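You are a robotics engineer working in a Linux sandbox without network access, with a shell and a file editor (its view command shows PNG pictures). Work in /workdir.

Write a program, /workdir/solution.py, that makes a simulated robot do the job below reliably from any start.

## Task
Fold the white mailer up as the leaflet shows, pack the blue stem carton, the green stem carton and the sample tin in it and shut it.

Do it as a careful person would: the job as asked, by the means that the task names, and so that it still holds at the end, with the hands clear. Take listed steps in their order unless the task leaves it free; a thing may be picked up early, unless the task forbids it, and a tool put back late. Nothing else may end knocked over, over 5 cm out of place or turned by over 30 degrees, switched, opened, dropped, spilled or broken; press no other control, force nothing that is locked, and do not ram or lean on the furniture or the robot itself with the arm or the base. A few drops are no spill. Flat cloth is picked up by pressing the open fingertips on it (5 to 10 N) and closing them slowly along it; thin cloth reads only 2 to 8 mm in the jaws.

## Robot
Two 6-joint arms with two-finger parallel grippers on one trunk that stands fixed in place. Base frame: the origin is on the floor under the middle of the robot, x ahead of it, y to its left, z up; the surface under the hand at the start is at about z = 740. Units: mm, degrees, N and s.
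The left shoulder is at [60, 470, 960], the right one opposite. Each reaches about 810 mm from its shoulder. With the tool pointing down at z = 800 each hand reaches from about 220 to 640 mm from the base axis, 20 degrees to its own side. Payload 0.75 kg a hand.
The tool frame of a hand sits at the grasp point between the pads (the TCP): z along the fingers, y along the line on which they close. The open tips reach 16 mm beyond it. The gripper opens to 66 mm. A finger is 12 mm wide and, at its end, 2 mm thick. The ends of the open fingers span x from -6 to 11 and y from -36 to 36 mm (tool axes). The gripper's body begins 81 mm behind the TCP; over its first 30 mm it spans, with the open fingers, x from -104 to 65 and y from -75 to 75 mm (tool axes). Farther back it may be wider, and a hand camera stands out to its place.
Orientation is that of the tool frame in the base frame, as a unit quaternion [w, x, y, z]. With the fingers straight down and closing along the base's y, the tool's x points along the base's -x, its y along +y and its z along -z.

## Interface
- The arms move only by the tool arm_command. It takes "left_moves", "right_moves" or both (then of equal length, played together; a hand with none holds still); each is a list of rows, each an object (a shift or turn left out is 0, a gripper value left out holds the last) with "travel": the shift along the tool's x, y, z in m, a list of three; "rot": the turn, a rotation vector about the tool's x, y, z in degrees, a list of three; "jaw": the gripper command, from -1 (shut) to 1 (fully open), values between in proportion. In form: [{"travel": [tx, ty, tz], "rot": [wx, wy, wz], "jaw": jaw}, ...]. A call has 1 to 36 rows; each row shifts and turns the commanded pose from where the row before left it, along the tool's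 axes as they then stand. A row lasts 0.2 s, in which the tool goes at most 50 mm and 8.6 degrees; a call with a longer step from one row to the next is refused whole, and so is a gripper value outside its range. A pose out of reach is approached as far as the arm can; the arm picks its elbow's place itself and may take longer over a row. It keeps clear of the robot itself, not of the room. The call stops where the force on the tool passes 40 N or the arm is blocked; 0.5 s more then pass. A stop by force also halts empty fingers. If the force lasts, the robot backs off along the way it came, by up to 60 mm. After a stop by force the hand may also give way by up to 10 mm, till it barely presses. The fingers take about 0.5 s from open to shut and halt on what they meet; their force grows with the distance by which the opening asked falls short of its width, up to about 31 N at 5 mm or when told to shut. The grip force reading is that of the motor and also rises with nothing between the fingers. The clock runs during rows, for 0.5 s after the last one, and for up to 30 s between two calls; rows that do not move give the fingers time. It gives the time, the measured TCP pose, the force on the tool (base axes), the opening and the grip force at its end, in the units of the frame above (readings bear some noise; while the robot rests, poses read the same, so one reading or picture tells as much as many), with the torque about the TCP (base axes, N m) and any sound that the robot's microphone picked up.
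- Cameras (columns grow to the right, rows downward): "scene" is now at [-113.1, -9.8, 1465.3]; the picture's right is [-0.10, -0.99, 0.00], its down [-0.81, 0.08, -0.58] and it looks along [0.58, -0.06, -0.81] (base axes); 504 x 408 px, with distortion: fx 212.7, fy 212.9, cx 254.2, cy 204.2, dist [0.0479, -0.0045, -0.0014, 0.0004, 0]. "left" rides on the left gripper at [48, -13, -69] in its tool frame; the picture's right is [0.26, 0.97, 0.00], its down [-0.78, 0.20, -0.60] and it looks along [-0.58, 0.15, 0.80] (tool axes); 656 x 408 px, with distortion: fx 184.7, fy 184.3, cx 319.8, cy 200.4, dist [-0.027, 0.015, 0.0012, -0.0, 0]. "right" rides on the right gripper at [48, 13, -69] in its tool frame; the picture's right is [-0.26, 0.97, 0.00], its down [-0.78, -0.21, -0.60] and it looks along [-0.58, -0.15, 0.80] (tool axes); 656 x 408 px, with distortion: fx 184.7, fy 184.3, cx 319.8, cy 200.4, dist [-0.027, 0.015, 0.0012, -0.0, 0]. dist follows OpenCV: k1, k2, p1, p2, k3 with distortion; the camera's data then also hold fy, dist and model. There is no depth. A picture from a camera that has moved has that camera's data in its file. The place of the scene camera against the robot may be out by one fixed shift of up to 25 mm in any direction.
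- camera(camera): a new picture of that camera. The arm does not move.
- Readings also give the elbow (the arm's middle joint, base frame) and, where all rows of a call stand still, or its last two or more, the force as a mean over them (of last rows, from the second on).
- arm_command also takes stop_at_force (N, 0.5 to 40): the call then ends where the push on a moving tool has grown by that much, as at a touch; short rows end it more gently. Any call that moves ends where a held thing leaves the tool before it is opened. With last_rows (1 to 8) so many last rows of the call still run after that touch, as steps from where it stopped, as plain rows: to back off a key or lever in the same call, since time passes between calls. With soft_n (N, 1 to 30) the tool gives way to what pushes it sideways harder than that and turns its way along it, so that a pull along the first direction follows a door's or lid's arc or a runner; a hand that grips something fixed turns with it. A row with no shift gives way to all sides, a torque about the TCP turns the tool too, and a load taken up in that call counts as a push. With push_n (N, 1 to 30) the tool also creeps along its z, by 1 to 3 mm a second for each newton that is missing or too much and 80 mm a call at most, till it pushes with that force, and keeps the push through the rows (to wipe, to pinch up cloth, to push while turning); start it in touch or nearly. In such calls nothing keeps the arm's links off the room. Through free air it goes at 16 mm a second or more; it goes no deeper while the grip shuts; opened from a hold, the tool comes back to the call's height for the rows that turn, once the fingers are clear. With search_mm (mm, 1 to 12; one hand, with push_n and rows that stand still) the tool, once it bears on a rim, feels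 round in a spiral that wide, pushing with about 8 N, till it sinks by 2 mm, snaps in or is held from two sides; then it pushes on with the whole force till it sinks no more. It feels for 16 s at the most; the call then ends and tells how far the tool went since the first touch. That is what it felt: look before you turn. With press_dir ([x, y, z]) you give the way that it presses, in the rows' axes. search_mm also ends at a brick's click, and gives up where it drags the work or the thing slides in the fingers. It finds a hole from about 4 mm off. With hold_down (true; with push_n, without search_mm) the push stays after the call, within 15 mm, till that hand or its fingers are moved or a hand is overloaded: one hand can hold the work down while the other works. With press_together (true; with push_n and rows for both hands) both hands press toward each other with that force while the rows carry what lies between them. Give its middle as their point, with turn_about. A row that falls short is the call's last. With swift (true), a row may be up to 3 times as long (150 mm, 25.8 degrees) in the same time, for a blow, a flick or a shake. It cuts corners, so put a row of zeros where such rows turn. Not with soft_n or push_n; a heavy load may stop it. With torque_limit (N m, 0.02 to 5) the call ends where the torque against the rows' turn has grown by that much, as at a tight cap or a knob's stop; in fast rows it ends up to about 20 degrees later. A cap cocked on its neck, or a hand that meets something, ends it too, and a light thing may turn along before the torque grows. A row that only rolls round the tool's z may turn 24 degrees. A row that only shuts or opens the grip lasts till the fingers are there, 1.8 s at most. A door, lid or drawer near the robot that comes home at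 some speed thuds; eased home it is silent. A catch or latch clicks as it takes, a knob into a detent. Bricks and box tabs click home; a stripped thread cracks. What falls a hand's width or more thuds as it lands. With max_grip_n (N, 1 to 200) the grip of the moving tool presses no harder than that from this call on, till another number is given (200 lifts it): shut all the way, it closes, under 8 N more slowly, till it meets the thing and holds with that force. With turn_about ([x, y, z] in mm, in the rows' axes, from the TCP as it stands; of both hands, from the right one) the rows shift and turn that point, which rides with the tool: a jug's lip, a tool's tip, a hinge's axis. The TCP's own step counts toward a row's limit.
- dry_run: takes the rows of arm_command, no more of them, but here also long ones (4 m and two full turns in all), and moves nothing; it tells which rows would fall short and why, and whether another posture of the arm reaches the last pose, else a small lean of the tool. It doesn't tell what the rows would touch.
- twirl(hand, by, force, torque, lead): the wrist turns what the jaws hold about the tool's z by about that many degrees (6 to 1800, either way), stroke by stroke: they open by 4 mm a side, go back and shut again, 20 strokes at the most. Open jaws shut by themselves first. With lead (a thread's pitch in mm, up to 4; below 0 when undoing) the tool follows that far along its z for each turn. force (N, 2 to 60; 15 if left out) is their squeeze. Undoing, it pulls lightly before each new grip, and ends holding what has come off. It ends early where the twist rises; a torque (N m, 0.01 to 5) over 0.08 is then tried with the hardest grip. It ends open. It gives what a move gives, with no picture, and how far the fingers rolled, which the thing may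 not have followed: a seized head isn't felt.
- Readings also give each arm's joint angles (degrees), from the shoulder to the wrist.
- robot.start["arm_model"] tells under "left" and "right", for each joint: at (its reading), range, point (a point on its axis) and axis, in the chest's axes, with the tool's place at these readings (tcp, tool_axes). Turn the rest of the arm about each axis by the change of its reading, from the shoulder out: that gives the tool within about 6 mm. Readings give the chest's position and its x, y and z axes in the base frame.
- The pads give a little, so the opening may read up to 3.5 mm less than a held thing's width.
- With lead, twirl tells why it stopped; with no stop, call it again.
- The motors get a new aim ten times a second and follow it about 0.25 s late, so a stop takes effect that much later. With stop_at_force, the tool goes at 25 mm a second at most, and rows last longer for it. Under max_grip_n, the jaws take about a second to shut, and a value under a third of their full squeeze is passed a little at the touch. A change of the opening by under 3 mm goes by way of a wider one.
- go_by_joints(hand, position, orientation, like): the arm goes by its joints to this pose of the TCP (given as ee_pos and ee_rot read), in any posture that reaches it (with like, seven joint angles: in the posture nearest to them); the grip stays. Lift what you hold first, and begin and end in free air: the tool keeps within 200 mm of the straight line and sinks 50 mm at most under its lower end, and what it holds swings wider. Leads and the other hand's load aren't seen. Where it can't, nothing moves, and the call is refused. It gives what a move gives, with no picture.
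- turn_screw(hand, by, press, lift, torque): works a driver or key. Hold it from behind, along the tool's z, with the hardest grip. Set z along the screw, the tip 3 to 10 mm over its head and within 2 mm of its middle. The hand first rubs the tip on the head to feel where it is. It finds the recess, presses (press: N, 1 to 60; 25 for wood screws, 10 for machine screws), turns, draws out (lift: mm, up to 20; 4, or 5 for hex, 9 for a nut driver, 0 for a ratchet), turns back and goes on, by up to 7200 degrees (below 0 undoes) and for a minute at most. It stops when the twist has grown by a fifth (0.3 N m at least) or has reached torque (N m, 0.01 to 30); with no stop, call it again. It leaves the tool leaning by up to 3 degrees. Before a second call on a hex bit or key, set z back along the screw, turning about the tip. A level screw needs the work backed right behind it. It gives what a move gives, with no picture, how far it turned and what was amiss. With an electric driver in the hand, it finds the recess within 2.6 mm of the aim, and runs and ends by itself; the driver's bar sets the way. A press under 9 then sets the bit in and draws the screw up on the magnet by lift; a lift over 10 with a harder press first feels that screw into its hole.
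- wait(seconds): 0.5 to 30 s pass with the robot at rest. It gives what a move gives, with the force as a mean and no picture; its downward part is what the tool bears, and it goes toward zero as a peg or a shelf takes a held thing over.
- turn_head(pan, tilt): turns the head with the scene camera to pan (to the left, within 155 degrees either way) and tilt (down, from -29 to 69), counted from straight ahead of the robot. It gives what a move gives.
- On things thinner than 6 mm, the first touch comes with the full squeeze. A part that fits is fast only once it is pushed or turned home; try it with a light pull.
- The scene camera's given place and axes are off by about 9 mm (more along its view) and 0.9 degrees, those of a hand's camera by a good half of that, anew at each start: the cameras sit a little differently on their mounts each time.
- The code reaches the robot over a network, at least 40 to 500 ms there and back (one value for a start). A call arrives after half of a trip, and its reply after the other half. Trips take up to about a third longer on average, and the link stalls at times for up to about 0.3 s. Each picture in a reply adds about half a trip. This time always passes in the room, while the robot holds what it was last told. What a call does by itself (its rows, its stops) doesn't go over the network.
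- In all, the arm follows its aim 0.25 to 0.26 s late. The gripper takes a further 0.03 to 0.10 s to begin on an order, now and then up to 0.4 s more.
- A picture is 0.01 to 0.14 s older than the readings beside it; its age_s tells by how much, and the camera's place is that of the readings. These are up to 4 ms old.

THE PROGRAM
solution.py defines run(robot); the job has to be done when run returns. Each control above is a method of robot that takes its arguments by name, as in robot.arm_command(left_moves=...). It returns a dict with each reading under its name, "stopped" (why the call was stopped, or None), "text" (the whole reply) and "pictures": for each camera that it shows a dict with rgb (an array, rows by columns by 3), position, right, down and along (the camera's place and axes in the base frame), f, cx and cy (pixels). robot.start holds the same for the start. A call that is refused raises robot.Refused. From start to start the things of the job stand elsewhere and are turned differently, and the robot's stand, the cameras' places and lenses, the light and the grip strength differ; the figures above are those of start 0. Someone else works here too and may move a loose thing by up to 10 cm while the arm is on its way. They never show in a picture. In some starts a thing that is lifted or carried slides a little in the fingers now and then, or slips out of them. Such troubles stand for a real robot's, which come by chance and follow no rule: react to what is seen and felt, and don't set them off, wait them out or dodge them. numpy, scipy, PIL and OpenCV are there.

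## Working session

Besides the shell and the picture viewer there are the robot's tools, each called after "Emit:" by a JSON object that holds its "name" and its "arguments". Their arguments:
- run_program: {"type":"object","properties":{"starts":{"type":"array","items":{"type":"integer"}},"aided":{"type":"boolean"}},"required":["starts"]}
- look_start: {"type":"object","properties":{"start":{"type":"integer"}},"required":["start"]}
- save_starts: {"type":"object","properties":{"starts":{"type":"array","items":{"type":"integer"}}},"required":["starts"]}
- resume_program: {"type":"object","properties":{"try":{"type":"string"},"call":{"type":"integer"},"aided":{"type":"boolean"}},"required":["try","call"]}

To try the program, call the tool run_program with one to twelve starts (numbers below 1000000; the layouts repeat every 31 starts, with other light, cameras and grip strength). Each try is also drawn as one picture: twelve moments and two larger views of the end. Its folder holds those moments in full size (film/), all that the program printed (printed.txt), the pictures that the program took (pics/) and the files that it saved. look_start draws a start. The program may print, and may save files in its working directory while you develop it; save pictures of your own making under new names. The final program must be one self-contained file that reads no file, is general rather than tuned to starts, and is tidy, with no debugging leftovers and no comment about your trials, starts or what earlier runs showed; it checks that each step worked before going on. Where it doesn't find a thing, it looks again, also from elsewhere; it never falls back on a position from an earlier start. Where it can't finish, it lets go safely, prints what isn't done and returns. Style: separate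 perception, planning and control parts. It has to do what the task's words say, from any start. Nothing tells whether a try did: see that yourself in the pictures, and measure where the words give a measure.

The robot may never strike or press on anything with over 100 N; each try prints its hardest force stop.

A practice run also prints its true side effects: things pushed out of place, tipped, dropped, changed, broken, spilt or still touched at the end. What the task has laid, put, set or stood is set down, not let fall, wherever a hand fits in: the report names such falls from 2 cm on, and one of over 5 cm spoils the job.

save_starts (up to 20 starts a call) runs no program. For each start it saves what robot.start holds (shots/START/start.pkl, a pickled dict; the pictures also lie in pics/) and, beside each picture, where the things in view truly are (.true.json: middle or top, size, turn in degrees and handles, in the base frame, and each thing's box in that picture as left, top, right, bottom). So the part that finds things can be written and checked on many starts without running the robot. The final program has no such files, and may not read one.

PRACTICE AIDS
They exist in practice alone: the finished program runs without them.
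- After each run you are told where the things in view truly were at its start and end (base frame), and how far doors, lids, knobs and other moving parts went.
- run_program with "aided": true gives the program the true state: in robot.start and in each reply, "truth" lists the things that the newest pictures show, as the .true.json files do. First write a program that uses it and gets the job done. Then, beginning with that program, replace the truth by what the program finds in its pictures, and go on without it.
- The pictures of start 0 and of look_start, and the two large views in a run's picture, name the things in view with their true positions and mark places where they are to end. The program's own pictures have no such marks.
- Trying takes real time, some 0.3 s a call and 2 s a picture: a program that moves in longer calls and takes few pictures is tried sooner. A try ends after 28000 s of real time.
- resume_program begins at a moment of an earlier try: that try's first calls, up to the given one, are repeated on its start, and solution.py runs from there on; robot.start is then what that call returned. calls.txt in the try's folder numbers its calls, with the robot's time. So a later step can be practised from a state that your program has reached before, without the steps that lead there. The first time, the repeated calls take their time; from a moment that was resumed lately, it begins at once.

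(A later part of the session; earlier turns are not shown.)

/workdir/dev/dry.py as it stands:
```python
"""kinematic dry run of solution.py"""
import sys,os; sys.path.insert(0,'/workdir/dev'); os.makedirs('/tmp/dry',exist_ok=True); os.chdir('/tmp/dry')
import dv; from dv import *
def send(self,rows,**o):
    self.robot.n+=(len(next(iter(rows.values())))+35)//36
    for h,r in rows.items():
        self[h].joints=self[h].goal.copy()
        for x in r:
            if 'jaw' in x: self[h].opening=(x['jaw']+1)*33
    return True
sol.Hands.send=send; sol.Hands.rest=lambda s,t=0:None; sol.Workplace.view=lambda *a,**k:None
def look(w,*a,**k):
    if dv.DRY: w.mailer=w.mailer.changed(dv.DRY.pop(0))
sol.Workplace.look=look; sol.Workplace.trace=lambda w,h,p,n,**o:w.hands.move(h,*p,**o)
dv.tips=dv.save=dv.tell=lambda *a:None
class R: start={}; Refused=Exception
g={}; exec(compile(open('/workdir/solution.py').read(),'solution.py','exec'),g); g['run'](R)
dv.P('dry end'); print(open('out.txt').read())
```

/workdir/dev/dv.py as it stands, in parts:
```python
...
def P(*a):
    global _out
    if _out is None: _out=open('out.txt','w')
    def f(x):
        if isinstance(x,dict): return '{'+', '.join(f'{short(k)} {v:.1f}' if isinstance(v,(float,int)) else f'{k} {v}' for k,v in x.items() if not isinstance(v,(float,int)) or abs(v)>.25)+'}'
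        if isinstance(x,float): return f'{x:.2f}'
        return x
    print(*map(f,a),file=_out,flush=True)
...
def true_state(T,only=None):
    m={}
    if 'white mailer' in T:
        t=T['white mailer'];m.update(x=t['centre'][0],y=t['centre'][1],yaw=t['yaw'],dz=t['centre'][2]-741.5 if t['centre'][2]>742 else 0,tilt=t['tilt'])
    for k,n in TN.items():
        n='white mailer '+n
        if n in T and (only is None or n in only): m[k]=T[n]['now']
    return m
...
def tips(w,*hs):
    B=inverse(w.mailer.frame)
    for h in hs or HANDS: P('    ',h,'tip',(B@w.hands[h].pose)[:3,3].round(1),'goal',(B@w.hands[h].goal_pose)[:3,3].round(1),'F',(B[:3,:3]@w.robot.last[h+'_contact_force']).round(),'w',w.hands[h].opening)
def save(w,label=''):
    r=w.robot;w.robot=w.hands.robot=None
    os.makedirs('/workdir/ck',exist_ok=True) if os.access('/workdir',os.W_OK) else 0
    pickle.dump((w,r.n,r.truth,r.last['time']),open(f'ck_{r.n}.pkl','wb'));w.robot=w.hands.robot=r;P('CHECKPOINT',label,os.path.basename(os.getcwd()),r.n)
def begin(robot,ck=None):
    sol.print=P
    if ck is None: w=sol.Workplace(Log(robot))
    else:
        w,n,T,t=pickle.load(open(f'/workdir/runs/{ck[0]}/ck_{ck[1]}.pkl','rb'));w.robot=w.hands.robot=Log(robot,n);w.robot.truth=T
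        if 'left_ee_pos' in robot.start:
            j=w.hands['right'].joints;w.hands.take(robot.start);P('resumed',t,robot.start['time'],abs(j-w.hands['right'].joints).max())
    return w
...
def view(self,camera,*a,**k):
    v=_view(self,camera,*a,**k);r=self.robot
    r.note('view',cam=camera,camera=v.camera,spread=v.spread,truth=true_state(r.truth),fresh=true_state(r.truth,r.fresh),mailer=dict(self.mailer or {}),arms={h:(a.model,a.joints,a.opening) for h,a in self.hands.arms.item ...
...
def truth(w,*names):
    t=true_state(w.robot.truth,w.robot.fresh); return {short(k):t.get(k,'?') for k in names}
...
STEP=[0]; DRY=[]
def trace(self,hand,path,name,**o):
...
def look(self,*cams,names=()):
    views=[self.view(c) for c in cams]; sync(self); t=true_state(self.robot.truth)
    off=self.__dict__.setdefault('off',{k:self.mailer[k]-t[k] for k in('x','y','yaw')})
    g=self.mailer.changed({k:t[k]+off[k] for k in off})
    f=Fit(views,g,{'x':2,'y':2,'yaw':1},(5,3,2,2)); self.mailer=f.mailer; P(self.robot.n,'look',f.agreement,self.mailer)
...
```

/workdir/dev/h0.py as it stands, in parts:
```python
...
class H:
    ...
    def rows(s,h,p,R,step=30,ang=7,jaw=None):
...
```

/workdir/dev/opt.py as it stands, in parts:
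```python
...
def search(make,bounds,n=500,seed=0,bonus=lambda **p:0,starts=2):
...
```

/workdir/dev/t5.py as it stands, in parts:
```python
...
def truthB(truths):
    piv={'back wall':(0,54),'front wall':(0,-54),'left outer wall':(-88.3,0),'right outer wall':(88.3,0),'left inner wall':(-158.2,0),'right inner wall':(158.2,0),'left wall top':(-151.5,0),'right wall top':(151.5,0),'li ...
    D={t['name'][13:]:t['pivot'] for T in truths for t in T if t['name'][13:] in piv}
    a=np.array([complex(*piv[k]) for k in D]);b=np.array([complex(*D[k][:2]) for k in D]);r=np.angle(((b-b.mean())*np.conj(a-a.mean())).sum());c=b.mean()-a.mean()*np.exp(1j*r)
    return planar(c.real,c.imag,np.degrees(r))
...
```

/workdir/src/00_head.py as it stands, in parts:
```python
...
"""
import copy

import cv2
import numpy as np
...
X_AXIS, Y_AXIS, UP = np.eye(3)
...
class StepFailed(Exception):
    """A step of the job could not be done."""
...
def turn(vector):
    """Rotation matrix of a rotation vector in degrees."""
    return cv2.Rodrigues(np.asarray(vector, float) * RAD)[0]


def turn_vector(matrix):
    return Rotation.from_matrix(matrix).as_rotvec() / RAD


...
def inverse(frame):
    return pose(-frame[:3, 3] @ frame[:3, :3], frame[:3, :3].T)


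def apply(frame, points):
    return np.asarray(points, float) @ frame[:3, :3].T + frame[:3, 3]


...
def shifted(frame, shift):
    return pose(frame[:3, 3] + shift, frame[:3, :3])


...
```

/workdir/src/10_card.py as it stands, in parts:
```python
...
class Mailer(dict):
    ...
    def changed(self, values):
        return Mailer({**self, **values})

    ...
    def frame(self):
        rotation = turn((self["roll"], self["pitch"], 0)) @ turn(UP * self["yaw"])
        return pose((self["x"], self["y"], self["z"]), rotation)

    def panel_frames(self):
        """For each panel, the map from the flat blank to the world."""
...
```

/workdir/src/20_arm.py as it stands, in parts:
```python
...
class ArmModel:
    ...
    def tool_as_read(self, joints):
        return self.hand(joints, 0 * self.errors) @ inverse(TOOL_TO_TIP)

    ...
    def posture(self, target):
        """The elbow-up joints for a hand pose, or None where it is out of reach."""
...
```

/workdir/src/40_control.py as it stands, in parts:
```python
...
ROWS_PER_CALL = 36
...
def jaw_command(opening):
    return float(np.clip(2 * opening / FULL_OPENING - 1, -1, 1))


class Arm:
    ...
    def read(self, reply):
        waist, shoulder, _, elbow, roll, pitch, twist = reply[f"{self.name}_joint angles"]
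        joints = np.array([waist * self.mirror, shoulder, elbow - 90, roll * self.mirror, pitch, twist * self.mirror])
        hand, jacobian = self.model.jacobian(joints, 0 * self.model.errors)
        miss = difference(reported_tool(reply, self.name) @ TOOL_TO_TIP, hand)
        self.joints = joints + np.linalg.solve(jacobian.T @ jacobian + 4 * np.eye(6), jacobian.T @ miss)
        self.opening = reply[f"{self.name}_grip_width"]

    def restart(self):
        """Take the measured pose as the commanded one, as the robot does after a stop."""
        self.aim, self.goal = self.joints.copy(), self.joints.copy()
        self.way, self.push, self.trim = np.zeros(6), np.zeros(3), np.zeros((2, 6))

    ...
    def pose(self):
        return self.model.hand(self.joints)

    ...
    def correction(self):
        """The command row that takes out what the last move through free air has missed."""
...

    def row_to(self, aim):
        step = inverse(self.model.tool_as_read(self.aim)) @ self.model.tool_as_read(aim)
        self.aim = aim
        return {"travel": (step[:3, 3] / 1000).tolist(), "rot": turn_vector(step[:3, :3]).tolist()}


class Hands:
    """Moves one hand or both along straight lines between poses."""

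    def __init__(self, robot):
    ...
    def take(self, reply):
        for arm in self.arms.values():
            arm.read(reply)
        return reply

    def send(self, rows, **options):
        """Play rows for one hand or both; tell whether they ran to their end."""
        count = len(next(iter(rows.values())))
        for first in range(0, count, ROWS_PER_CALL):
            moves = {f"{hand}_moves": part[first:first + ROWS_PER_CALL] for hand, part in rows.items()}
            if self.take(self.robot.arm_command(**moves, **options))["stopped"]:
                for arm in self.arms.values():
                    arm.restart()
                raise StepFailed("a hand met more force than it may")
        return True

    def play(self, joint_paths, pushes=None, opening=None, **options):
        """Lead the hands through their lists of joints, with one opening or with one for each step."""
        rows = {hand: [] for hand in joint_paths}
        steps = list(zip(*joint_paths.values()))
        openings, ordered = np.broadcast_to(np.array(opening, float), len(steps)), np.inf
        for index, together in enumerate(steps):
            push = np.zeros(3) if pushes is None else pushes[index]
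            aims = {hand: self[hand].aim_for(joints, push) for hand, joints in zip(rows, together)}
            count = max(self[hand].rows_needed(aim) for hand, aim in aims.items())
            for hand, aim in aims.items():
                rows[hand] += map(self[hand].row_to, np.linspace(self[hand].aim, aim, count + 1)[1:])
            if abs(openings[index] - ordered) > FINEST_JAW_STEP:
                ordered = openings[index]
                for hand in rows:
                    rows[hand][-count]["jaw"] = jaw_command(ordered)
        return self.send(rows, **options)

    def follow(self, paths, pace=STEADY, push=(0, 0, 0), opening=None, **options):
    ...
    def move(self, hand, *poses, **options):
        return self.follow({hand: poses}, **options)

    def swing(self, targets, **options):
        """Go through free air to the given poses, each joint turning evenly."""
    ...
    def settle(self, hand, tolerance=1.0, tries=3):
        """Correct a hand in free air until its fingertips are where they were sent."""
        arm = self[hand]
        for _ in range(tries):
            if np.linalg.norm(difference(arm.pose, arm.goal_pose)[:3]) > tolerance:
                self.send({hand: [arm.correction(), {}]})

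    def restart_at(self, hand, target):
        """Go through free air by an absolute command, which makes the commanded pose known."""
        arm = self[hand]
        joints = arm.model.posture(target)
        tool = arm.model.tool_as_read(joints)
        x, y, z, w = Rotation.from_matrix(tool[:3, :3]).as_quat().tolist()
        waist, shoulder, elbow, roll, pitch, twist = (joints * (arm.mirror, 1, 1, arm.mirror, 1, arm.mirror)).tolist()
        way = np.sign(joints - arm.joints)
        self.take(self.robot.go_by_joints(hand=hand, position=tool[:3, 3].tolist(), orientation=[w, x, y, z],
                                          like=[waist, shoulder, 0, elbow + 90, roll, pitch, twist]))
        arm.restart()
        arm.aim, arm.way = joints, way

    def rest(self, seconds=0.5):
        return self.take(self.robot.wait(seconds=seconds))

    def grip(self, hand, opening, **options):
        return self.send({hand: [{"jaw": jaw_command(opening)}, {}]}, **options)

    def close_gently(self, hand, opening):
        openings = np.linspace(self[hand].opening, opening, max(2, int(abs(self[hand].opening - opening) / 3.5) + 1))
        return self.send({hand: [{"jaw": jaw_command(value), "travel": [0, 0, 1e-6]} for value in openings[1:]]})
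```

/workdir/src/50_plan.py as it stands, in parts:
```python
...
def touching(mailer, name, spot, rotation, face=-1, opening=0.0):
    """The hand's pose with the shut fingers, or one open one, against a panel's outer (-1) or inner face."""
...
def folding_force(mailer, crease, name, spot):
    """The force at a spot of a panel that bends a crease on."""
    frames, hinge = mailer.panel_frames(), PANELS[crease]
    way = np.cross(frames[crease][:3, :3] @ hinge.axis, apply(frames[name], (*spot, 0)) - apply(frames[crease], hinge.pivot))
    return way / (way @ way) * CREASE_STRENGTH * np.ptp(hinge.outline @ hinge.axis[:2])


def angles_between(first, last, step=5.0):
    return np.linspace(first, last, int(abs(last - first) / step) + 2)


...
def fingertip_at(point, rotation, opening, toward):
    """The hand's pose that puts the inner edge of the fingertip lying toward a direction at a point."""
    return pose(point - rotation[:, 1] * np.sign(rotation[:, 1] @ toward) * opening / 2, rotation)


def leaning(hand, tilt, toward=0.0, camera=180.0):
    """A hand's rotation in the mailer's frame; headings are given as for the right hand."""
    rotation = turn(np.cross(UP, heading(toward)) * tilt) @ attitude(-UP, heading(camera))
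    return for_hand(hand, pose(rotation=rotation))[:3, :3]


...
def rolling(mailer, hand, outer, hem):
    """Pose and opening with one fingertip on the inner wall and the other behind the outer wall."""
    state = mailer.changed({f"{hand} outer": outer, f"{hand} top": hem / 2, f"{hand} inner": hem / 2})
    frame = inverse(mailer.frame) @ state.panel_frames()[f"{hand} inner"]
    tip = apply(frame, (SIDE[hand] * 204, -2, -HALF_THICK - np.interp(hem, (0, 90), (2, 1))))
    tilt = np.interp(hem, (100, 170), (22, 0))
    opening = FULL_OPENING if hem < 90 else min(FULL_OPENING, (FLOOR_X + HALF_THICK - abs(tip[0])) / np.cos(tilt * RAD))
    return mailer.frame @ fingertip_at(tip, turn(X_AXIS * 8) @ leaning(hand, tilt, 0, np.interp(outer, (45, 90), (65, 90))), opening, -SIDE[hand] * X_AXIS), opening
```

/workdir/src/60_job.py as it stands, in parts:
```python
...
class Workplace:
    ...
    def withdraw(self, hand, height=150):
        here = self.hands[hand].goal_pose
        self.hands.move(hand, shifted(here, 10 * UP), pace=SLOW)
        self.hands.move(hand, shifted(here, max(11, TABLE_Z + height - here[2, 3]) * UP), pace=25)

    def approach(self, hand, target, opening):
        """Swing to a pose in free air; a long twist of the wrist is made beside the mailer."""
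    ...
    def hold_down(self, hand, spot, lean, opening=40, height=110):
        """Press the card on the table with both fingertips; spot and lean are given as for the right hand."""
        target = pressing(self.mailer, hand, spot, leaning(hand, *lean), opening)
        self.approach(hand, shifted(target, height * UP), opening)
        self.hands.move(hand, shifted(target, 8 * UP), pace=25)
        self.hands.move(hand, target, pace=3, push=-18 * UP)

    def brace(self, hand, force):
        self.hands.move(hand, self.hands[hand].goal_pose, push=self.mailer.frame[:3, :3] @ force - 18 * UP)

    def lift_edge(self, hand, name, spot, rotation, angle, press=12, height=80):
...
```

```bash
cd /workdir && python3 - <<'E'
s=open('src/40_control.py').read()
a=s.index("    def send("); b=s.index("    def play(")
s=s[:a]+'''    def send(self, rows, **options):
        """Play rows for one hand or both.  Card that slides out of the jaws is no reason to give up."""
        done, count = 0, len(next(iter(rows.values())))
        while done < count:
            moves = {f"{hand}_moves": [row for row, _ in part[done:done + ROWS_PER_CALL]] for hand, part in rows.items()}
            stopped = self.take(self.robot.arm_command(**moves, **options))["stopped"]
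            if not stopped:
                done += ROWS_PER_CALL
            elif "held thing" in stopped:
                done += int(re.search(r"row (\\d+)", stopped)[1])
                for hand, arm in self.arms.items():
                    self.aim_at(hand, rows[hand][done - 1][1] if hand in rows else arm.aim)
            else:
                for arm in self.arms.values():
                    arm.restart()
                raise StepFailed("a hand met more force than it may")
        return True

    def aim_at(self, hand, aim):
        """An absolute command, which makes the commanded pose known."""
        arm = self[hand]
        tool = arm.model.tool_as_read(aim)
        x, y, z, w = Rotation.from_matrix(tool[:3, :3]).as_quat().tolist()
        waist, shoulder, elbow, roll, pitch, twist = (aim * (arm.mirror, 1, 1, arm.mirror, 1, arm.mirror)).tolist()
        self.take(self.robot.go_by_joints(hand=hand, position=tool[:3, 3].tolist(), orientation=[w, x, y, z],
                                          like=[waist, shoulder, 0, elbow + 90, roll, pitch, twist]))

'''+s[b:]
a=s.index("    def restart_at("); b=s.index("    def rest(")
s=s[:a]+'''    def restart_at(self, hand, target):
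        arm = self[hand]
        joints = arm.model.posture(target)
        way = np.sign(joints - arm.joints)
        self.aim_at(hand, joints)
        arm.restart()
        arm.aim, arm.way = joints, way

'''+s[b:]
s=s.replace('''    def row_to(self, aim):
        step = inverse(self.model.tool_as_read(self.aim)) @ self.model.tool_as_read(aim)
        self.aim = aim
        return {"travel": (step[:3, 3] / 1000).tolist(), "rot": turn_vector(step[:3, :3]).tolist()}
''','''    def row_to(self, aim):
        """A command row, with the aim that it ends at."""
        step = inverse(self.model.tool_as_read(self.aim)) @ self.model.tool_as_read(aim)
        self.aim = aim
        return {"travel": (step[:3, 3] / 1000).tolist(), "rot": turn_vector(step[:3, :3]).tolist()}, aim

    def still_row(self, **orders):
        return orders, self.aim
''')
s=s.replace('rows[hand][-count]["jaw"]','rows[hand][-count][0]["jaw"]').replace("[arm.correction(), {}]","[arm.correction(), arm.still_row()]")
s=s.replace('[{"jaw": jaw_command(opening)}, {}]','[self[hand].still_row(jaw=jaw_command(opening)), self[hand].still_row()]')
s=s.replace('[{"jaw": jaw_command(value), "travel": [0, 0, 1e-6]} for','[self[hand].still_row(jaw=jaw_command(value), travel=[0, 0, 1e-6]) for')
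open('src/40_control.py','w').write(s)
s=open('src/00_head.py').read().replace("import copy\n","import copy\nimport re\n"); open('src/00_head.py','w').write(s)
s=open('src/50_plan.py').read().replace("204, -2,","204, -7,").replace("turn(X_AXIS * 8)","turn(X_AXIS * 11)"); open('src/50_plan.py','w').write(s)
E
cat > dev/steps.py <<'E'
from dv import *
def over_back(w,top):
    H=w.hands; M=w.mailer; B=M.frame
    def hook(b,l,gap=13,depth=36):
        m=M.changed({'back':b,'lid':l}); R=B[:3,:3]@leaning('right',np.interp(b,(40,90),(58,32)),np.interp(b,(40,90),(-24,0)))
        return pose(apply(m.panel_frames()['tuck'],(48,279.2,-1.5))+R[:,2]*depth+B[:3,1]*gap,R)
    b=M['back']
    w.approach('right',shifted(hook(b,0,26),60*B[:3,0]+30*UP),0)
    H.move('right',hook(b,0,26),hook(b,0))
    path=[hook(a,(a-b)/5) for a in angles_between(b,90,15)[1:]]
    path+=[touching(M.changed({'back':b,'lid':l}),n,(10,54+r),leaning('right',22,20)) for b,l,n,r in ((115,8,'tuck',180),(124,8,'lid',150),(134,6,'lid',110),(141,3,'lid',75),(148,0,'back',55),(160,0,'back',55),(top,0,'back',55))]
    STEP[0]=0; w.trace('right',path[:-3],'tuck',pace=7,push=[0*UP]*(len(path)-6)+[-UP,-2*UP,-4*UP])
    STEP[0]=1; w.trace('right',path[-3:],'lid',pace=3,push=[-10*UP,-12*UP,-12*UP])
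    H.rest(4); w.view('scene'); P(truth(w,'back','lid','front','left back ear')); tips(w,'right')
    STEP[0]=0; w.trace('right',path[::-1][1:8],'tuck',pace=15)
    g=H['right'].goal_pose; H.move('right',shifted(g,-60*g[:3,2])); w.look('right','scene')
def over_front(w,top):
    H=w.hands; M=w.mailer; B=M.frame; R=leaning('right',12,-50)
    def arc(A): return [touching(M.changed({'front':a}),'front',(-42,-108),R) for a in A]
    def force(A): return [folding_force(M.changed({'front':a}),'front','front',(-42,-108))*np.interp(a,(60,100,135,150),(0,1,1.2,2.1)) for a in A]
    T=arc([M['front']-8])[0]; w.approach('right',shifted(T,100*UP),0); H.move('right',T)
    STEP[0]=6; A=angles_between(M['front'],top); w.trace('right',arc(A),'left front ear',pace=3,push=force(A))
    H.rest(4); P(truth(w,'front','left front ear','right front ear')); tips(w,'right'); STEP[0]=0
    w.trace('right',arc(angles_between(top,80)),'front',pace=6)
    w.withdraw('right',110); w.look('right','scene')
def ear(w,h,wall,top=124):
    H=w.hands; s,l0,l1={'back':(1,(45,-11,152),(45,-16,152)),'front':(-1,(40,0,190),(44,0,190))}[wall]
    ear=f'{h} {wall} ear'; M=w.mailer; B=M.frame; spot=(122*SIDE[h],s*76)
    def arc(A): return [touching(M.changed({ear:a,wall:np.interp(a,(0,90,120),(M[wall],92,86))}),ear,spot,leaning(h,*(np.array(l0)+np.subtract(l1,l0)*max(a,0)/124))) for a in A]
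    def force(A): return [folding_force(M.changed({ear:a}),ear,ear,spot)*np.clip(a/100,0,1.2) for a in A]
    T=arc([M[ear]-14])[0]; T0=shifted(T,-70*T[:3,2])
    w.approach(h,T0,0); H.move(h,T)
    STEP[0]=6; A=angles_between(M[ear],top)
    w.trace(h,arc(A),ear,pace=4,push=force(A)); H.rest(4)
    STEP[0]=0; w.trace(h,arc(angles_between(top,55)),ear,pace=6)
    g=H[h].goal_pose; H.move(h,shifted(g,-90*g[:3,2])); H.grip(h,66); w.look(h)
def lift_side(w,h):
    H=w.hands; STEP[0]=0
    w.lift_edge(h,f'{h} outer',(220*SIDE[h],0),leaning(h,12.4,0,270),70,8)
    H.move(h,shifted(H[h].goal_pose,50*UP+25*SIDE[h]*w.mailer.frame[:3,0])); w.look(h,'scene')
def roll(w,h):
    H=w.hands; M=w.mailer; o=M[f'{h} outer']; out=SIDE[h]*M.frame[:3,0]; inner=f'{h} inner'; other='left' if h=='right' else 'right'
    def hook(o,gap): return fingertip_at(apply(M.changed({f'{h} outer':o}).panel_frames()[inner],(220*SIDE[h],0,-1.5))+gap*out-22*UP,rolling(M,h,o,0)[0][:3,:3]@turn(SIDE[h]*UP*np.interp(o,(30,60),(15,0))),66,-out)
    w.approach(h,shifted(hook(o,12),70*UP),66); H.move(h,hook(o,12))
    STEP[0]=0; w.trace(h,[hook(a,1) for a in angles_between(o,75,12)]+[rolling(M,h,90,10)[0]],inner,pace=5)
    for hem in (30,50,70,90,110,130,150,165,180):
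        T,op=rolling(M,h,90,hem)
        F=folding_force(M.changed({f'{h} outer':90,f'{h} top':hem/2,inner:hem/2}),inner,inner,(204*SIDE[h],0))*(1 if hem<=90 else UP)
        w.trace(h,[T],inner,pace=3,push=F,opening=[op])
        if hem in(30,110,165): P('    ',truth(w,'front','back',f'{h} front ear',f'{h} back ear'))
    H.close_gently(h,0); H.rest(3); w.view(other); P(truth(w,f'{h} outer',f'{h} top',inner,'front','back')); tips(w)
    H.grip(h,30); w.withdraw(h,130); H.grip(h,66); w.look('right','left','scene')
E
cat > solution.py <<'E'
import sys; sys.path.insert(0,'/workdir/dev')
from steps import *
@main
def run(robot):
    w=begin(robot,('035_start14',179)); H=w.hands
    DRY[:]=[{'back':95},{'front':95},{'right back ear':-18,'right front ear':-18},{'right back ear':70},{'right front ear':70},{},{'right outer':30}]
    w.hold_down('left',(145,0),(40,0,180),height=60)
    over_back(w,166); over_front(w,166); save(w)
    w.withdraw('left',100)
    H.swing({'right':w.mailer.frame@pose((190,0,110),leaning('right',35,0,180))},opening=66); w.look('right')
    w.hold_down('left',(50,-8),(27,-22,90),30,170)
    ear(w,'right','back'); ear(w,'right','front'); save(w)
    w.brace('left',(3,0,0)); lift_side(w,'right'); save(w); roll(w,'right'); save(w)
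E
python3 dev/dry.py | grep -v '?'
```

```text
EXC ValueError('The truth value of an array with more than one element is ambiguous. Use a.any() or a.all()') ['dv.py:154', 'solution.py:7', '60_job.py:75', '60_job.py:70', '40_control.py:197', 'dv.py:150', '40_control.py:160', 'dry.py:9']
dry end
```

```bash
cd /workdir && sed -i 's/        for x in r:/        for x,_ in r:/' dev/dry.py && python3 dev/dry.py | grep -v '?'
```

```text
  !! 185 right far -56
  !! 186 right far -46
dry end
```

Emit:
{"name": "resume_program", "arguments": {"try": "035_start14", "call": 179, "aided": true}}

```text
start 14: the program ran to its end; ended at 428 s after 28 calls; force stops 1, the hardest at 40 N; side effects: stem mailer front is still touched; stem mailer left side is still touched; stem mailer left roll is still touched; picture: runs/041_start14/film.png
truly, at the start (base frame, mm): white mailer middle [390.0, -103.0, 741.0], turned -97.0 degrees; blue stem carton middle [433.0, 169.0, 749.0], turned 9.0 degrees; white mailer inside top [394.0, -104.0, 743.0], turned -97.0 degrees; green stem carton middle [411.0, -459.0, 749.0], turned -29.0 degrees; sample tin middle [474.0, -349.0, 748.0], turned -98.0 degrees; white mailer right inner wall middle [365.0, -291.0, 741.0], turned to 0.0 degrees (shut 90.0, open 0.0); white mailer right wall top middle [370.0, -257.0, 741.0], turned to 0.0 degrees (shut 90.0, open 0.0); white mailer right outer wall middle [374.0, -222.0, 741.0], turned to -0.0 degrees (shut 90.0, open 0.0); white mailer right front ear middle [292.0, -200.0, 741.0], turned to -0.0 degrees (shut 90.0, open 0.0); white mailer right back ear middle [459.0, -222.0, 741.0], turned to 0.0 degrees (shut 90.0, open 0.0); white mailer left front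 ear middle [321.0, 16.0, 741.0], turned to -0.0 degrees (shut 90.0, open 0.0); white mailer right lid wing middle [545.0, -225.0, 741.0], turned to 0.0 degrees (shut 90.0, open 0.0); white mailer left outer wall middle [405.0, 16.0, 741.0], turned to -0.0 degrees (shut 90.0, open 0.0); white mailer left wall top middle [410.0, 50.0, 741.0], turned to 0.0 degrees (shut 90.0, open 0.0); white mailer front wall middle [305.0, -92.0, 741.0], turned to 0.0 degrees (shut 90.0, open 0.0); white mailer back wall middle [475.0, -114.0, 741.0], turned to -0.0 degrees (shut 90.0, open 0.0)
truly, at the end (base frame, mm): white mailer middle [396.0, -12.0, 741.0], turned -89.0 degrees; blue stem carton middle [558.0, 166.0, 749.0], turned 0.0 degrees; white mailer inside top [400.0, -12.0, 743.0], turned -89.0 degrees; green stem carton middle [411.0, -459.0, 749.0], turned -29.0 degrees; white mailer left wall top middle [394.0, 143.0, 742.0], turned to 1.4 degrees (shut 90.0, open 0.0); white mailer left inner wall middle [393.0, 177.0, 742.0], turned to 0.0 degrees (shut 90.0, open 0.0); white mailer left outer wall middle [394.0, 108.0, 741.0], turned to -0.0 degrees (shut 90.0, open 0.0); white mailer front wall middle [369.0, -13.0, 758.0], turned to 148.1 degrees (shut 90.0, open 0.0); white mailer left front ear middle [360.0, 93.0, 767.0], turned to -26.9 degrees (shut 90.0, open 0.0); white mailer back wall middle [450.0, -11.0, 773.0], turned to 90.8 degrees (shut 90.0, open 0.0); white mailer left back ear middle [462.0, 93.0, 772.0], turned to -35.7 degrees (shut 90.0, open 0.0); white mailer lid middle [448.0, -11.0, 857.0], turned to 1.3 degrees (shut 90.0, open 0.0); white mailer left lid wing middle [446.0, 89.0, 857.0], turned to 0.0 degrees (shut 90.0, open 0.0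); white mailer right front ear middle [364.0, -119.0, 767.0], turned to -27.1 degrees (shut 90.0, open 0.0); white mailer right back ear middle [466.0, -115.0, 772.0], turned to -35.6 degrees (shut 90.0, open 0.0); white mailer right outer wall middle [398.0, -132.0, 742.0], turned to 0.1 degrees (shut 90.0, open 0.0)
truly, parts that move: white mailer right inner wall turns from 90 (shut) to 0 (open) degrees: 0 at the start, 0 to 0 on the way, -0 at the end; white mailer right wall top turns from 90 (shut) to 0 (open) degrees: 0 at the start, 0 to 0.2 on the way, 0.2 at the end; white mailer right outer wall turns from 90 (shut) to 0 (open) degrees: -0 at the start, -0 to 0.3 on the way, 0.1 at the end; white mailer right front ear turns from 90 (shut) to 0 (open) degrees: -0 at the start, -27.1 to 17.3 on the way, -27.1 at the end; white mailer right back ear turns from 90 (shut) to 0 (open) degrees: 0 at the start, -73.3 to 16.3 on the way, -35.6 at the end; white mailer left front ear turns from 90 (shut) to 0 (open) degrees: -0 at the start, -26.9 to -0 on the way, -26.9 at the end; white mailer right lid wing turns from 90 (shut) to 0 (open) degrees: 0 at the start, -1.3 to 0.1 on the way, -1.3 at the end; white mailer left outer wall turns from 90 (shut) to 0 (open) degrees: -0 at the start, -0.1 to 0.7 on the way, -0 at the end
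```

```bash
cd /workdir && ./o
```

```text
== /workdir/runs/041_start14
resumed 355.90 355.90 0.02
  !! 188 right far -56
  !! 189 right far -46
190 tuck/lid/back 1 7 139 e[2,-2,3] @ 393.00 -12.00 -90.00 0
193 lid/back 1 144 e[1,0,4] | 1 148 e[1,4,10] | 1 150 e[1,5,14] @ 393.00 -13.00 -90.00 0
{back 161.4, lid -0.9, front 47.6, Lbe -73.3}
     right tip [11.3  1.9 20.6] goal [10.   1.5 16.6] F [-3.  6. 17.] w 0.00
196 tuck/lid/back 1 2 96 e[2,-1,0] @ 392.00 -13.00 -90.00 0
199 look 0.88 {x 391.7, y -9.7, z 741.5, yaw -89.7, front 47.5, back 94.8, lid 1.6, tuck 1.0, Lbe -35.7, Ltop 1.4, Rfe 13.8, Rbe -73.3, Rwing -1.3, Router 0.3}
STOP 207 stopped in row 2 (right hand): the force on the tool passed its limit at 40 N (the readings are
EXC StepFailed('a hand met more force than it may') ['dv.py:154', 'solution.py:8', 'steps.py:22', 'dv.py:131', '40_control.py:185', '40_control.py:182', 'dv.py:150', '40_control.py:160', '40_control.py:133']
17:16:31
```

```bash
cd /workdir && python3 - <<'E'
s=open('dev/steps.py').read()
s=s.replace("def roll(w,h):","def roll(w,h,only_raise=False):")
s=s.replace("    for hem in (30,50,","""    if only_raise:
        w.trace(h,[rolling(M,h,90,30)[0]],inner,pace=5); H.rest(3); w.trace(h,[hook(70,1),hook(48,8)],inner); w.withdraw(h,150); w.look(h,other); return
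    for hem in (30,50,""")
s+='''def repush(w,h,wall,to=97):
    H=w.hands; M=w.mailer
    if wall=='front': name,spot,R=wall,(55*SIDE[h],-110),leaning(h,30,0,180)
    else: name,spot,R='lid',(62*SIDE[h],215),leaning(h,42,10,180)
    def at(a,gap=0):
        f=M.changed({wall:a}).panel_frames()[name]; return pose(apply(f,(*spot,-1.5-gap)),M.frame[:3,:3]@R)
    g=4 if wall=='front' else 8
    T=at(M[wall],g+8); w.approach(h,shifted(T,-60*T[:3,2]),0); H.move(h,T); STEP[0]=0
    w.trace(h,[at(a,g) for a in angles_between(M[wall],to)],name,pace=6); H.rest(1)
    w.trace(h,[at(80,g+8),shifted(T,-60*T[:3,2])],name,pace=8)
'''
open('dev/steps.py','w').write(s)
E
cat > solution.py <<'E'
import sys; sys.path.insert(0,'/workdir/dev')
from steps import *
@main
def run(robot):
    w=begin(robot,('039_start14',335)); H=w.hands
    DRY[:]=[{'right outer':50}]
    roll(w,'right',True); repush(w,'right','back'); repush(w,'right','front'); w.look('left'); save(w)
    roll(w,'right'); save(w)
E
python3 dev/dry.py | grep -v '?'
```

```text
dry end
```

Emit:
{"name": "resume_program", "arguments": {"try": "039_start14", "call": 335, "aided": true}}

```text
start 14: the program ran to its end; ended at 813 s after 53 calls; force stops 0; side effects: stem mailer is still touched; picture: runs/042_start14/film.png
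truly, at the start (base frame, mm): white mailer middle [390.0, -103.0, 741.0], turned -97.0 degrees; blue stem carton middle [433.0, 169.0, 749.0], turned 9.0 degrees; white mailer inside top [394.0, -104.0, 743.0], turned -97.0 degrees; green stem carton middle [411.0, -459.0, 749.0], turned -29.0 degrees; sample tin middle [474.0, -349.0, 748.0], turned -98.0 degrees; white mailer right inner wall middle [365.0, -291.0, 741.0], turned to 0.0 degrees (shut 90.0, open 0.0); white mailer right wall top middle [370.0, -257.0, 741.0], turned to 0.0 degrees (shut 90.0, open 0.0); white mailer right outer wall middle [374.0, -222.0, 741.0], turned to -0.0 degrees (shut 90.0, open 0.0); white mailer right front ear middle [292.0, -200.0, 741.0], turned to -0.0 degrees (shut 90.0, open 0.0); white mailer right back ear middle [459.0, -222.0, 741.0], turned to 0.0 degrees (shut 90.0, open 0.0); white mailer left front ear middle [321.0, 16.0, 741.0], turned to -0.0 degrees (shut 90.0, open 0.0); white mailer right lid wing middle [545.0, -225.0, 741.0], turned to 0.0 degrees (shut 90.0, open 0.0); white mailer left outer wall middle [405.0, 16.0, 741.0], turned to -0.0 degrees (shut 90.0, open 0.0); white mailer left wall top middle [410.0, 50.0, 741.0], turned to 0.0 degrees (shut 90.0, open 0.0); white mailer front wall middle [305.0, -92.0, 741.0], turned to 0.0 degrees (shut 90.0, open 0.0); white mailer back wall middle [475.0, -114.0, 741.0], turned to -0.0 degrees (shut 90.0, open 0.0)
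truly, at the end (base frame, mm): white mailer middle [393.0, -15.0, 741.0], turned -90.0 degrees; blue stem carton middle [558.0, 166.0, 749.0], turned 0.0 degrees; white mailer inside top [397.0, -15.0, 743.0], turned -90.0 degrees; green stem carton middle [411.0, -459.0, 749.0], turned -29.0 degrees; sample tin middle [474.0, -349.0, 748.0], turned -98.0 degrees; white mailer left outer wall middle [392.0, 105.0, 742.0], turned to 0.1 degrees (shut 90.0, open 0.0); white mailer left front ear middle [333.0, 93.0, 771.0], turned to -0.7 degrees (shut 90.0, open 0.0); white mailer front wall middle [334.0, -16.0, 772.0], turned to 80.1 degrees (shut 90.0, open 0.0); white mailer right inner wall middle [394.0, -115.0, 808.0], turned to 70.5 degrees (shut 90.0, open 0.0); white mailer left back ear middle [454.0, 94.0, 771.0], turned to -5.0 degrees (shut 90.0, open 0.0); white mailer back wall middle [453.0, -15.0, 773.0], turned to 80.1 degrees (shut 90.0, open 0.0); white mailer right lid wing middle [467.0, -115.0, 856.0], turned to 0.0 degrees (shut 90.0, open 0.0); white mailer left wall top middle [392.0, 139.0, 742.0], turned to 0.2 degrees (shut 90.0, open 0.0); white mailer right wall top middle [394.0, -144.0, 793.0], turned to 38.6 degrees (shut 90.0, open 0.0); white mailer right front ear middle [358.0, -106.0, 775.0], turned to 78.3 degrees (shut 90.0, open 0.0); white mailer right back ear middle [430.0, -105.0, 775.0], turned to 78.3 degrees (shut 90.0, open 0.0)
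truly, parts that move: white mailer right inner wall turns from 90 (shut) to 0 (open) degrees: 0 at the start, 0 to 120.3 on the way, 70.5 at the end; white mailer right wall top turns from 90 (shut) to 0 (open) degrees: 0 at the start, 0 to 74.2 on the way, 38.6 at the end; white mailer right outer wall turns from 90 (shut) to 0 (open) degrees: -0 at the start, -0 to 91.3 on the way, 89.1 at the end; white mailer right front ear turns from 90 (shut) to 0 (open) degrees: -0 at the start, -0 to 93.3 on the way, 78.3 at the end; white mailer right back ear turns from 90 (shut) to 0 (open) degrees: 0 at the start, 0 to 93.2 on the way, 78.3 at the end; white mailer left front ear turns from 90 (shut) to 0 (open) degrees: -0 at the start, -0.8 to -0 on the way, -0.7 at the end; white mailer right lid wing turns from 90 (shut) to 0 (open) degrees: 0 at the start, 0 to 0.1 on the way, 0 at the end; white mailer left outer wall turns from 90 (shut) to 0 (open) degrees: -0 at the start, -0 to 0.2 on the way, 0.1 at the end
```

```bash
cd /workdir && ./o
```

```text
== /workdir/runs/042_start14
resumed 697.10 697.50 0.05
339 Rinner/Rtop/Router 6 6 87 e[4,-1,2] @ 393.00 -15.00 -90.00 0
340 Rinner/Rtop/Router 11 13 91 e[2,-1,3] @ 393.00 -15.00 -90.00 0
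342 Rinner/Rtop/Router 1 1 49 e[1,-2,1] @ 393.00 -15.00 -90.00 0
346 look 0.78 {x 391.9, y -11.3, z 741.5, yaw -89.4, front 72.9, back 72.3, lid 1.0, tuck 0.8, Lfe -0.8, Lbe -5.1, Rfe 72.4, Rbe 93.2, Router 49.3, Rtop 1.4, Rinner 1.4}
352 lid/back 6 92 e[3,-1,0] @ 393.00 -15.00 -90.00 0
354 lid/back 1 83 e[1,-1,2] @ 393.00 -15.00 -90.00 0
358 front 92 e[1,-4,2] @ 393.00 -15.00 -90.00 0
360 front 83 e[2,-2,0] @ 393.00 -15.00 -90.00 0
361 look 0.68 {x 392.1, y -11.9, z 741.5, yaw -89.4, front 82.7, back 82.5, lid 1.4, tuck 0.8, Lfe -0.7, Lbe -5.0, Rfe 77.2, Rbe 77.1, Router 41.2, Rtop 1.2, Rinner 1.2}
CHECKPOINT  042_start14 361
367 Rinner/Rtop/Router 4 4 90 e[2,-1,2] @ 393.00 -15.00 -90.00 0
368 Rinner/Rtop/Router 13 15 90 e[1,-3,1] @ 393.00 -15.00 -90.00 0
     {front 77.9, back 77.9, Rfe 90.3, Rbe 90.4}
369 Rinner/Rtop/Router 14 33 90 e[0,-2,1] @ 393.00 -15.00 -90.00 0
370 Rinner/Rtop/Router 23 45 90 e[1,-3,0] @ 393.00 -15.00 -90.00 0
371 Rinner/Rtop/Router 27 65 89 e[4,-3,-3] @ 393.00 -15.00 -90.00 0
372 Rinner/Rtop/Router 38 74 87 e[3,-3,-1] @ 393.00 -15.00 -90.00 0
     {front 78.3, back 78.3, Rfe 88.6, Rbe 88.7}
373 Rinner/Rtop/Router 61 70 88 e[2,-2,1] @ 393.00 -15.00 -90.00 0
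374 Rinner/Rtop/Router 79 67 88 e[0,-2,2] @ 393.00 -15.00 -90.00 0
STOP 375 stopped in row 3 (right hand): the held thing left the tool; the commanded pose is now the meas
377 Rinner/Rtop/Router 102 60 89 e[0,0,2] @ 393.00 -15.00 -90.00 0
     {front 78.8, back 78.8, Rfe 89.3, Rbe 89.3}
378 Rinner/Rtop/Router 113 60 90 e[-2,1,3] @ 393.00 -15.00 -90.00 0
{Router 90.4, Rtop 59.2, Rinner 120.3, front 80.0, back 80.1}
     left tip [-52.3  -8.8   7.8] goal [-50.2  -6.2   8.8] F [-3.  1. 24.] w 28.80
     right tip [85.2 -5.2 20.3] goal [84.5 -7.  17.4] F [ 5. -3. 10.] w 8.20
388 look 0.58 {x 392.6, y -11.8, z 741.5, yaw -89.1, front 80.1, back 80.1, lid 1.3, tuck 0.8, Lfe -0.7, Lbe -5.0, Rfe 78.3, Rbe 78.3, Router 89.1, Rtop 38.6, Rinner 70.5}
CHECKPOINT  042_start14 388
17:23:05
```

```bash
cd /workdir && python3 - <<'E'
s=open('dev/steps.py').read()
s=s.replace("    H.close_gently(h,0); H.rest(3);","""    H.close_gently(h,0); g=H[h].goal_pose
    for f in (6,12,17,22): w.trace(h,[g,g],inner,push=-f*UP); H.rest(2); P(truth(w,f'{h} top',inner,'front','back')); tips(w,h)
    H.move(h,g);""")
open('dev/steps.py','w').write(s)
E
python3 dev/dry.py | grep -v '?'
```

```text
dry end
```

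Emit:
{"name": "resume_program", "arguments": {"try": "039_start14", "call": 335, "aided": true}}

```text
start 14: the program ran to its end; ended at 827 s after 61 calls; force stops 0; side effects: none; picture: runs/043_start14/film.png
truly, at the start (base frame, mm): white mailer middle [390.0, -103.0, 741.0], turned -97.0 degrees; blue stem carton middle [433.0, 169.0, 749.0], turned 9.0 degrees; white mailer inside top [394.0, -104.0, 743.0], turned -97.0 degrees; green stem carton middle [411.0, -459.0, 749.0], turned -29.0 degrees; sample tin middle [474.0, -349.0, 748.0], turned -98.0 degrees; white mailer right inner wall middle [365.0, -291.0, 741.0], turned to 0.0 degrees (shut 90.0, open 0.0); white mailer right wall top middle [370.0, -257.0, 741.0], turned to 0.0 degrees (shut 90.0, open 0.0); white mailer right outer wall middle [374.0, -222.0, 741.0], turned to -0.0 degrees (shut 90.0, open 0.0); white mailer right front ear middle [292.0, -200.0, 741.0], turned to -0.0 degrees (shut 90.0, open 0.0); white mailer right back ear middle [459.0, -222.0, 741.0], turned to 0.0 degrees (shut 90.0, open 0.0); white mailer left front ear middle [321.0, 16.0, 741.0], turned to -0.0 degrees (shut 90.0, open 0.0); white mailer right lid wing middle [545.0, -225.0, 741.0], turned to 0.0 degrees (shut 90.0, open 0.0); white mailer left outer wall middle [405.0, 16.0, 741.0], turned to -0.0 degrees (shut 90.0, open 0.0); white mailer left wall top middle [410.0, 50.0, 741.0], turned to 0.0 degrees (shut 90.0, open 0.0); white mailer front wall middle [305.0, -92.0, 741.0], turned to 0.0 degrees (shut 90.0, open 0.0); white mailer back wall middle [475.0, -114.0, 741.0], turned to -0.0 degrees (shut 90.0, open 0.0)
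truly, at the end (base frame, mm): white mailer middle [395.0, -20.0, 741.0], turned -88.0 degrees; blue stem carton middle [558.0, 166.0, 749.0], turned 0.0 degrees; white mailer inside top [399.0, -20.0, 743.0], turned -88.0 degrees; green stem carton middle [411.0, -459.0, 749.0], turned -29.0 degrees; sample tin middle [474.0, -349.0, 748.0], turned -98.0 degrees; white mailer left outer wall middle [391.0, 100.0, 742.0], turned to 0.5 degrees (shut 90.0, open 0.0); white mailer left front ear middle [333.0, 87.0, 771.0], turned to -0.6 degrees (shut 90.0, open 0.0); white mailer front wall middle [335.0, -22.0, 772.0], turned to 80.6 degrees (shut 90.0, open 0.0); white mailer right inner wall middle [397.0, -120.0, 807.0], turned to 71.2 degrees (shut 90.0, open 0.0); white mailer left back ear middle [453.0, 90.0, 771.0], turned to -5.0 degrees (shut 90.0, open 0.0); white mailer left wall top middle [390.0, 134.0, 742.0], turned to 0.2 degrees (shut 90.0, open 0.0); white mailer back wall middle [454.0, -19.0, 773.0], turned to 80.5 degrees (shut 90.0, open 0.0); white mailer right lid wing middle [470.0, -119.0, 856.0], turned to 0.0 degrees (shut 90.0, open 0.0); white mailer right wall top middle [398.0, -149.0, 793.0], turned to 39.0 degrees (shut 90.0, open 0.0); white mailer right front ear middle [361.0, -111.0, 775.0], turned to 78.7 degrees (shut 90.0, open 0.0); white mailer lid middle [467.0, -19.0, 855.0], turned to 0.5 degrees (shut 90.0, open 0.0)
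truly, parts that move: white mailer right inner wall turns from 90 (shut) to 0 (open) degrees: 0 at the start, 0 to 119.8 on the way, 71.2 at the end; white mailer right wall top turns from 90 (shut) to 0 (open) degrees: 0 at the start, 0 to 74.7 on the way, 39 at the end; white mailer right outer wall turns from 90 (shut) to 0 (open) degrees: -0 at the start, -0 to 91.3 on the way, 88.5 at the end; white mailer right front ear turns from 90 (shut) to 0 (open) degrees: -0 at the start, -0 to 93.3 on the way, 78.7 at the end; white mailer right back ear turns from 90 (shut) to 0 (open) degrees: 0 at the start, 0 to 93.2 on the way, 89.2 at the end; white mailer left front ear turns from 90 (shut) to 0 (open) degrees: -0 at the start, -0.8 to -0 on the way, -0.6 at the end; white mailer right lid wing turns from 90 (shut) to 0 (open) degrees: 0 at the start, 0 to 0.1 on the way, 0 at the end; white mailer left outer wall turns from 90 (shut) to 0 (open) degrees: -0 at the start, -0 to 1.2 on the way, 0.5 at the end
```

```bash
cd /workdir && ./o | tail -22
```

```text
STOP 376 stopped (right hand): the held thing left the tool; the commanded pose is now the measured one
377 Rinner/Rtop/Router 103 59 89 e[0,0,1] @ 394.00 -15.00 -89.00 0
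     {front 79.0, back 79.0, Rfe 89.3, Rbe 89.3}
378 Rinner/Rtop/Router 113 60 90 e[-3,2,3] @ 395.00 -14.00 -89.00 0
380 Rinner/Rtop/Router 120 60 90 e[-1,2,3] @ 395.00 -13.00 -89.00 0
{Rtop 59.9, Rinner 119.7, front 80.1, back 80.2}
     right tip [83.3 -5.1 20.3] goal [84.5 -7.  17.4] F [ 8. -2. 11.] w 8.20
382 Rinner/Rtop/Router 120 60 90 e[-1,2,3] @ 395.00 -13.00 -89.00 0
{Rtop 60.3, Rinner 119.3, front 80.3, back 80.4}
     right tip [83.3 -4.9 20.3] goal [84.5 -7.  17.4] F [-4.  5. 19.] w 8.20
384 Rinner/Rtop/Router 119 60 90 e[-1,2,3] @ 395.00 -13.00 -89.00 0
{Rtop 60.7, Rinner 118.9, front 80.5, back 80.5}
     right tip [83.4 -5.1 20.2] goal [84.5 -7.  17.4] F [-1.  3. 21.] w 8.20
386 Rinner/Rtop/Router 119 61 90 e[-1,2,3] @ 395.00 -13.00 -89.00 0
{Rtop 61.2, Rinner 118.4, front 80.6, back 80.6}
     right tip [83.5 -5.2 20.2] goal [84.5 -7.  17.4] F [ 6. -2. 24.] w 8.20
{Router 90.3, Rtop 61.2, Rinner 118.4, front 80.6, back 80.7}
     left tip [-52.3  -8.    9.4] goal [-50.1  -6.4   8.8] F [ 0. -1.  1.] w 30.00
     right tip [82.8 -5.8 20. ] goal [84.5 -7.  17.4] F [13. -7.  6.] w 8.20
396 look 0.57 {x 394.3, y -16.9, z 741.5, yaw -87.9, front 80.6, back 80.5, lid 0.5, tuck 0.8, Lfe -0.6, Lbe -5.0, Louter 0.5, Rfe 78.7, Rbe 89.2, Router 88.5, Rtop 39.0, Rinner 71.2}
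CHECKPOINT  043_start14 396
17:27:22
```

```bash
cd /workdir && python3 - <<'E'
s=open('src/40_control.py').read()
s=s.replace('''                for hand, arm in self.arms.items():
                    self.aim_at(hand, rows[hand][done - 1][1] if hand in rows else arm.aim)
''','''                aims = {hand: part[done - 1][1] for hand, part in rows.items()}
                aims.update({hand: self[hand].aim for hand in HANDS if hand not in rows})
                for _ in range(3):
                    if all(self.aim_at(hand, aim) for hand, aim in aims.items()):
                        break
''')
s=s.replace('''        self.take(self.robot.go_by_joints(hand=hand, position=tool[:3, 3].tolist(), orientation=[w, x, y, z],
                                          like=[waist, shoulder, 0, elbow + 90, roll, pitch, twist]))
''','''        return not self.take(self.robot.go_by_joints(hand=hand, position=tool[:3, 3].tolist(), orientation=[w, x, y, z],
                                                     like=[waist, shoulder, 0, elbow + 90, roll, pitch, twist]))["stopped"]
''')
open('src/40_control.py','w').write(s)
s=open('dev/steps.py').read()
s=s.replace("def over_back(","""def creep(w,h,path,name):
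    H=w.hands; out=[]
    for T in path:
        H.move(h,T,pace=1,push=-12*UP)
        for k in range(5):
            e=H[h].pose[2,3]-T[2,3]; out.append(f"{true_state(w.robot.truth)[name]:.0f}/{e:.0f}/{np.linalg.norm(w.robot.last[h+'_contact_force']):.0f}")
            if e<4: break
            H.rest(1)
        out.append('|')
    P(w.robot.n,*out)
def over_back(""")
s=s.replace(",(148,0,'back',55),(160,0,'back',55),(top,0,'back',55))]",",(143,0,'back',56))]")
s=s.replace("w.trace('right',path[:-3],'tuck',pace=7,push=[0*UP]*(len(path)-6)+[-UP,-2*UP,-4*UP])","w.trace('right',path,'tuck',pace=7,push=[0*UP]*(len(path)-4)+[-UP,-2*UP,-4*UP,-6*UP])")
s=s.replace("    STEP[0]=1; w.trace('right',path[-3:],'lid',pace=3,push=[-10*UP,-12*UP,-12*UP])","    creep(w,'right',[touching(M.changed({'back':a}),'back',(10,110),leaning('right',22,20)) for a in angles_between(147,top)],'back')")
s=s.replace("path[::-1][1:8]","path[::-1][:6]")
s=s.replace("A=angles_between(M['front'],top); w.trace('right',arc(A),'left front ear',pace=3,push=force(A))","A=angles_between(M['front'],140); STEP[0]=0; w.trace('right',arc(A),'left front ear',pace=3,push=force(A)); creep(w,'right',arc(angles_between(145,top)),'front')")
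s=s.replace("(0,1,1.2,2.1)","(0,1,1.2,1.3)")
s=s.replace("""g=H[h].goal_pose
    for f in (6,12,17,22): w.trace(h,[g,g],inner,push=-f*UP); H.rest(2); P(truth(w,f'{h} top',inner,'front','back')); tips(w,h)
    H.move(h,g);""","H.rest(3);")
s=s.replace("H.grip(h,30); w.withdraw(h,130)","H.grip(h,66); w.withdraw(h,130)")
open('dev/steps.py','w').write(s)
E
cat > solution.py <<'E'
import sys; sys.path.insert(0,'/workdir/dev')
from steps import *
@main
def run(robot):
    w=begin(robot,('035_start14',179)); H=w.hands
    DRY[:]=[{'back':95},{'front':95},{'right back ear':-36,'right front ear':-36},{'right back ear':70},{'right front ear':70},{},{'right outer':30}]
    w.hold_down('left',(145,0),(40,0,180),height=60)
    over_back(w,166); over_front(w,166); save(w)
    w.withdraw('left',100)
    H.swing({'right':w.mailer.frame@pose((190,0,110),leaning('right',35,0,180))},opening=66); w.look('right')
    w.hold_down('left',(50,-8),(27,-22,90),30,170)
    ear(w,'right','back'); ear(w,'right','front'); save(w)
    w.brace('left',(3,0,0)); lift_side(w,'right'); save(w); roll(w,'right'); save(w)
E
python3 dev/dry.py | grep -v '?'
```

```text
  !! 185 right far -56
  !! 186 right far -46
EXC KeyError('right_contact_force') ['dv.py:154', 'solution.py:8', 'steps.py:23', 'steps.py:7']
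dry end
```

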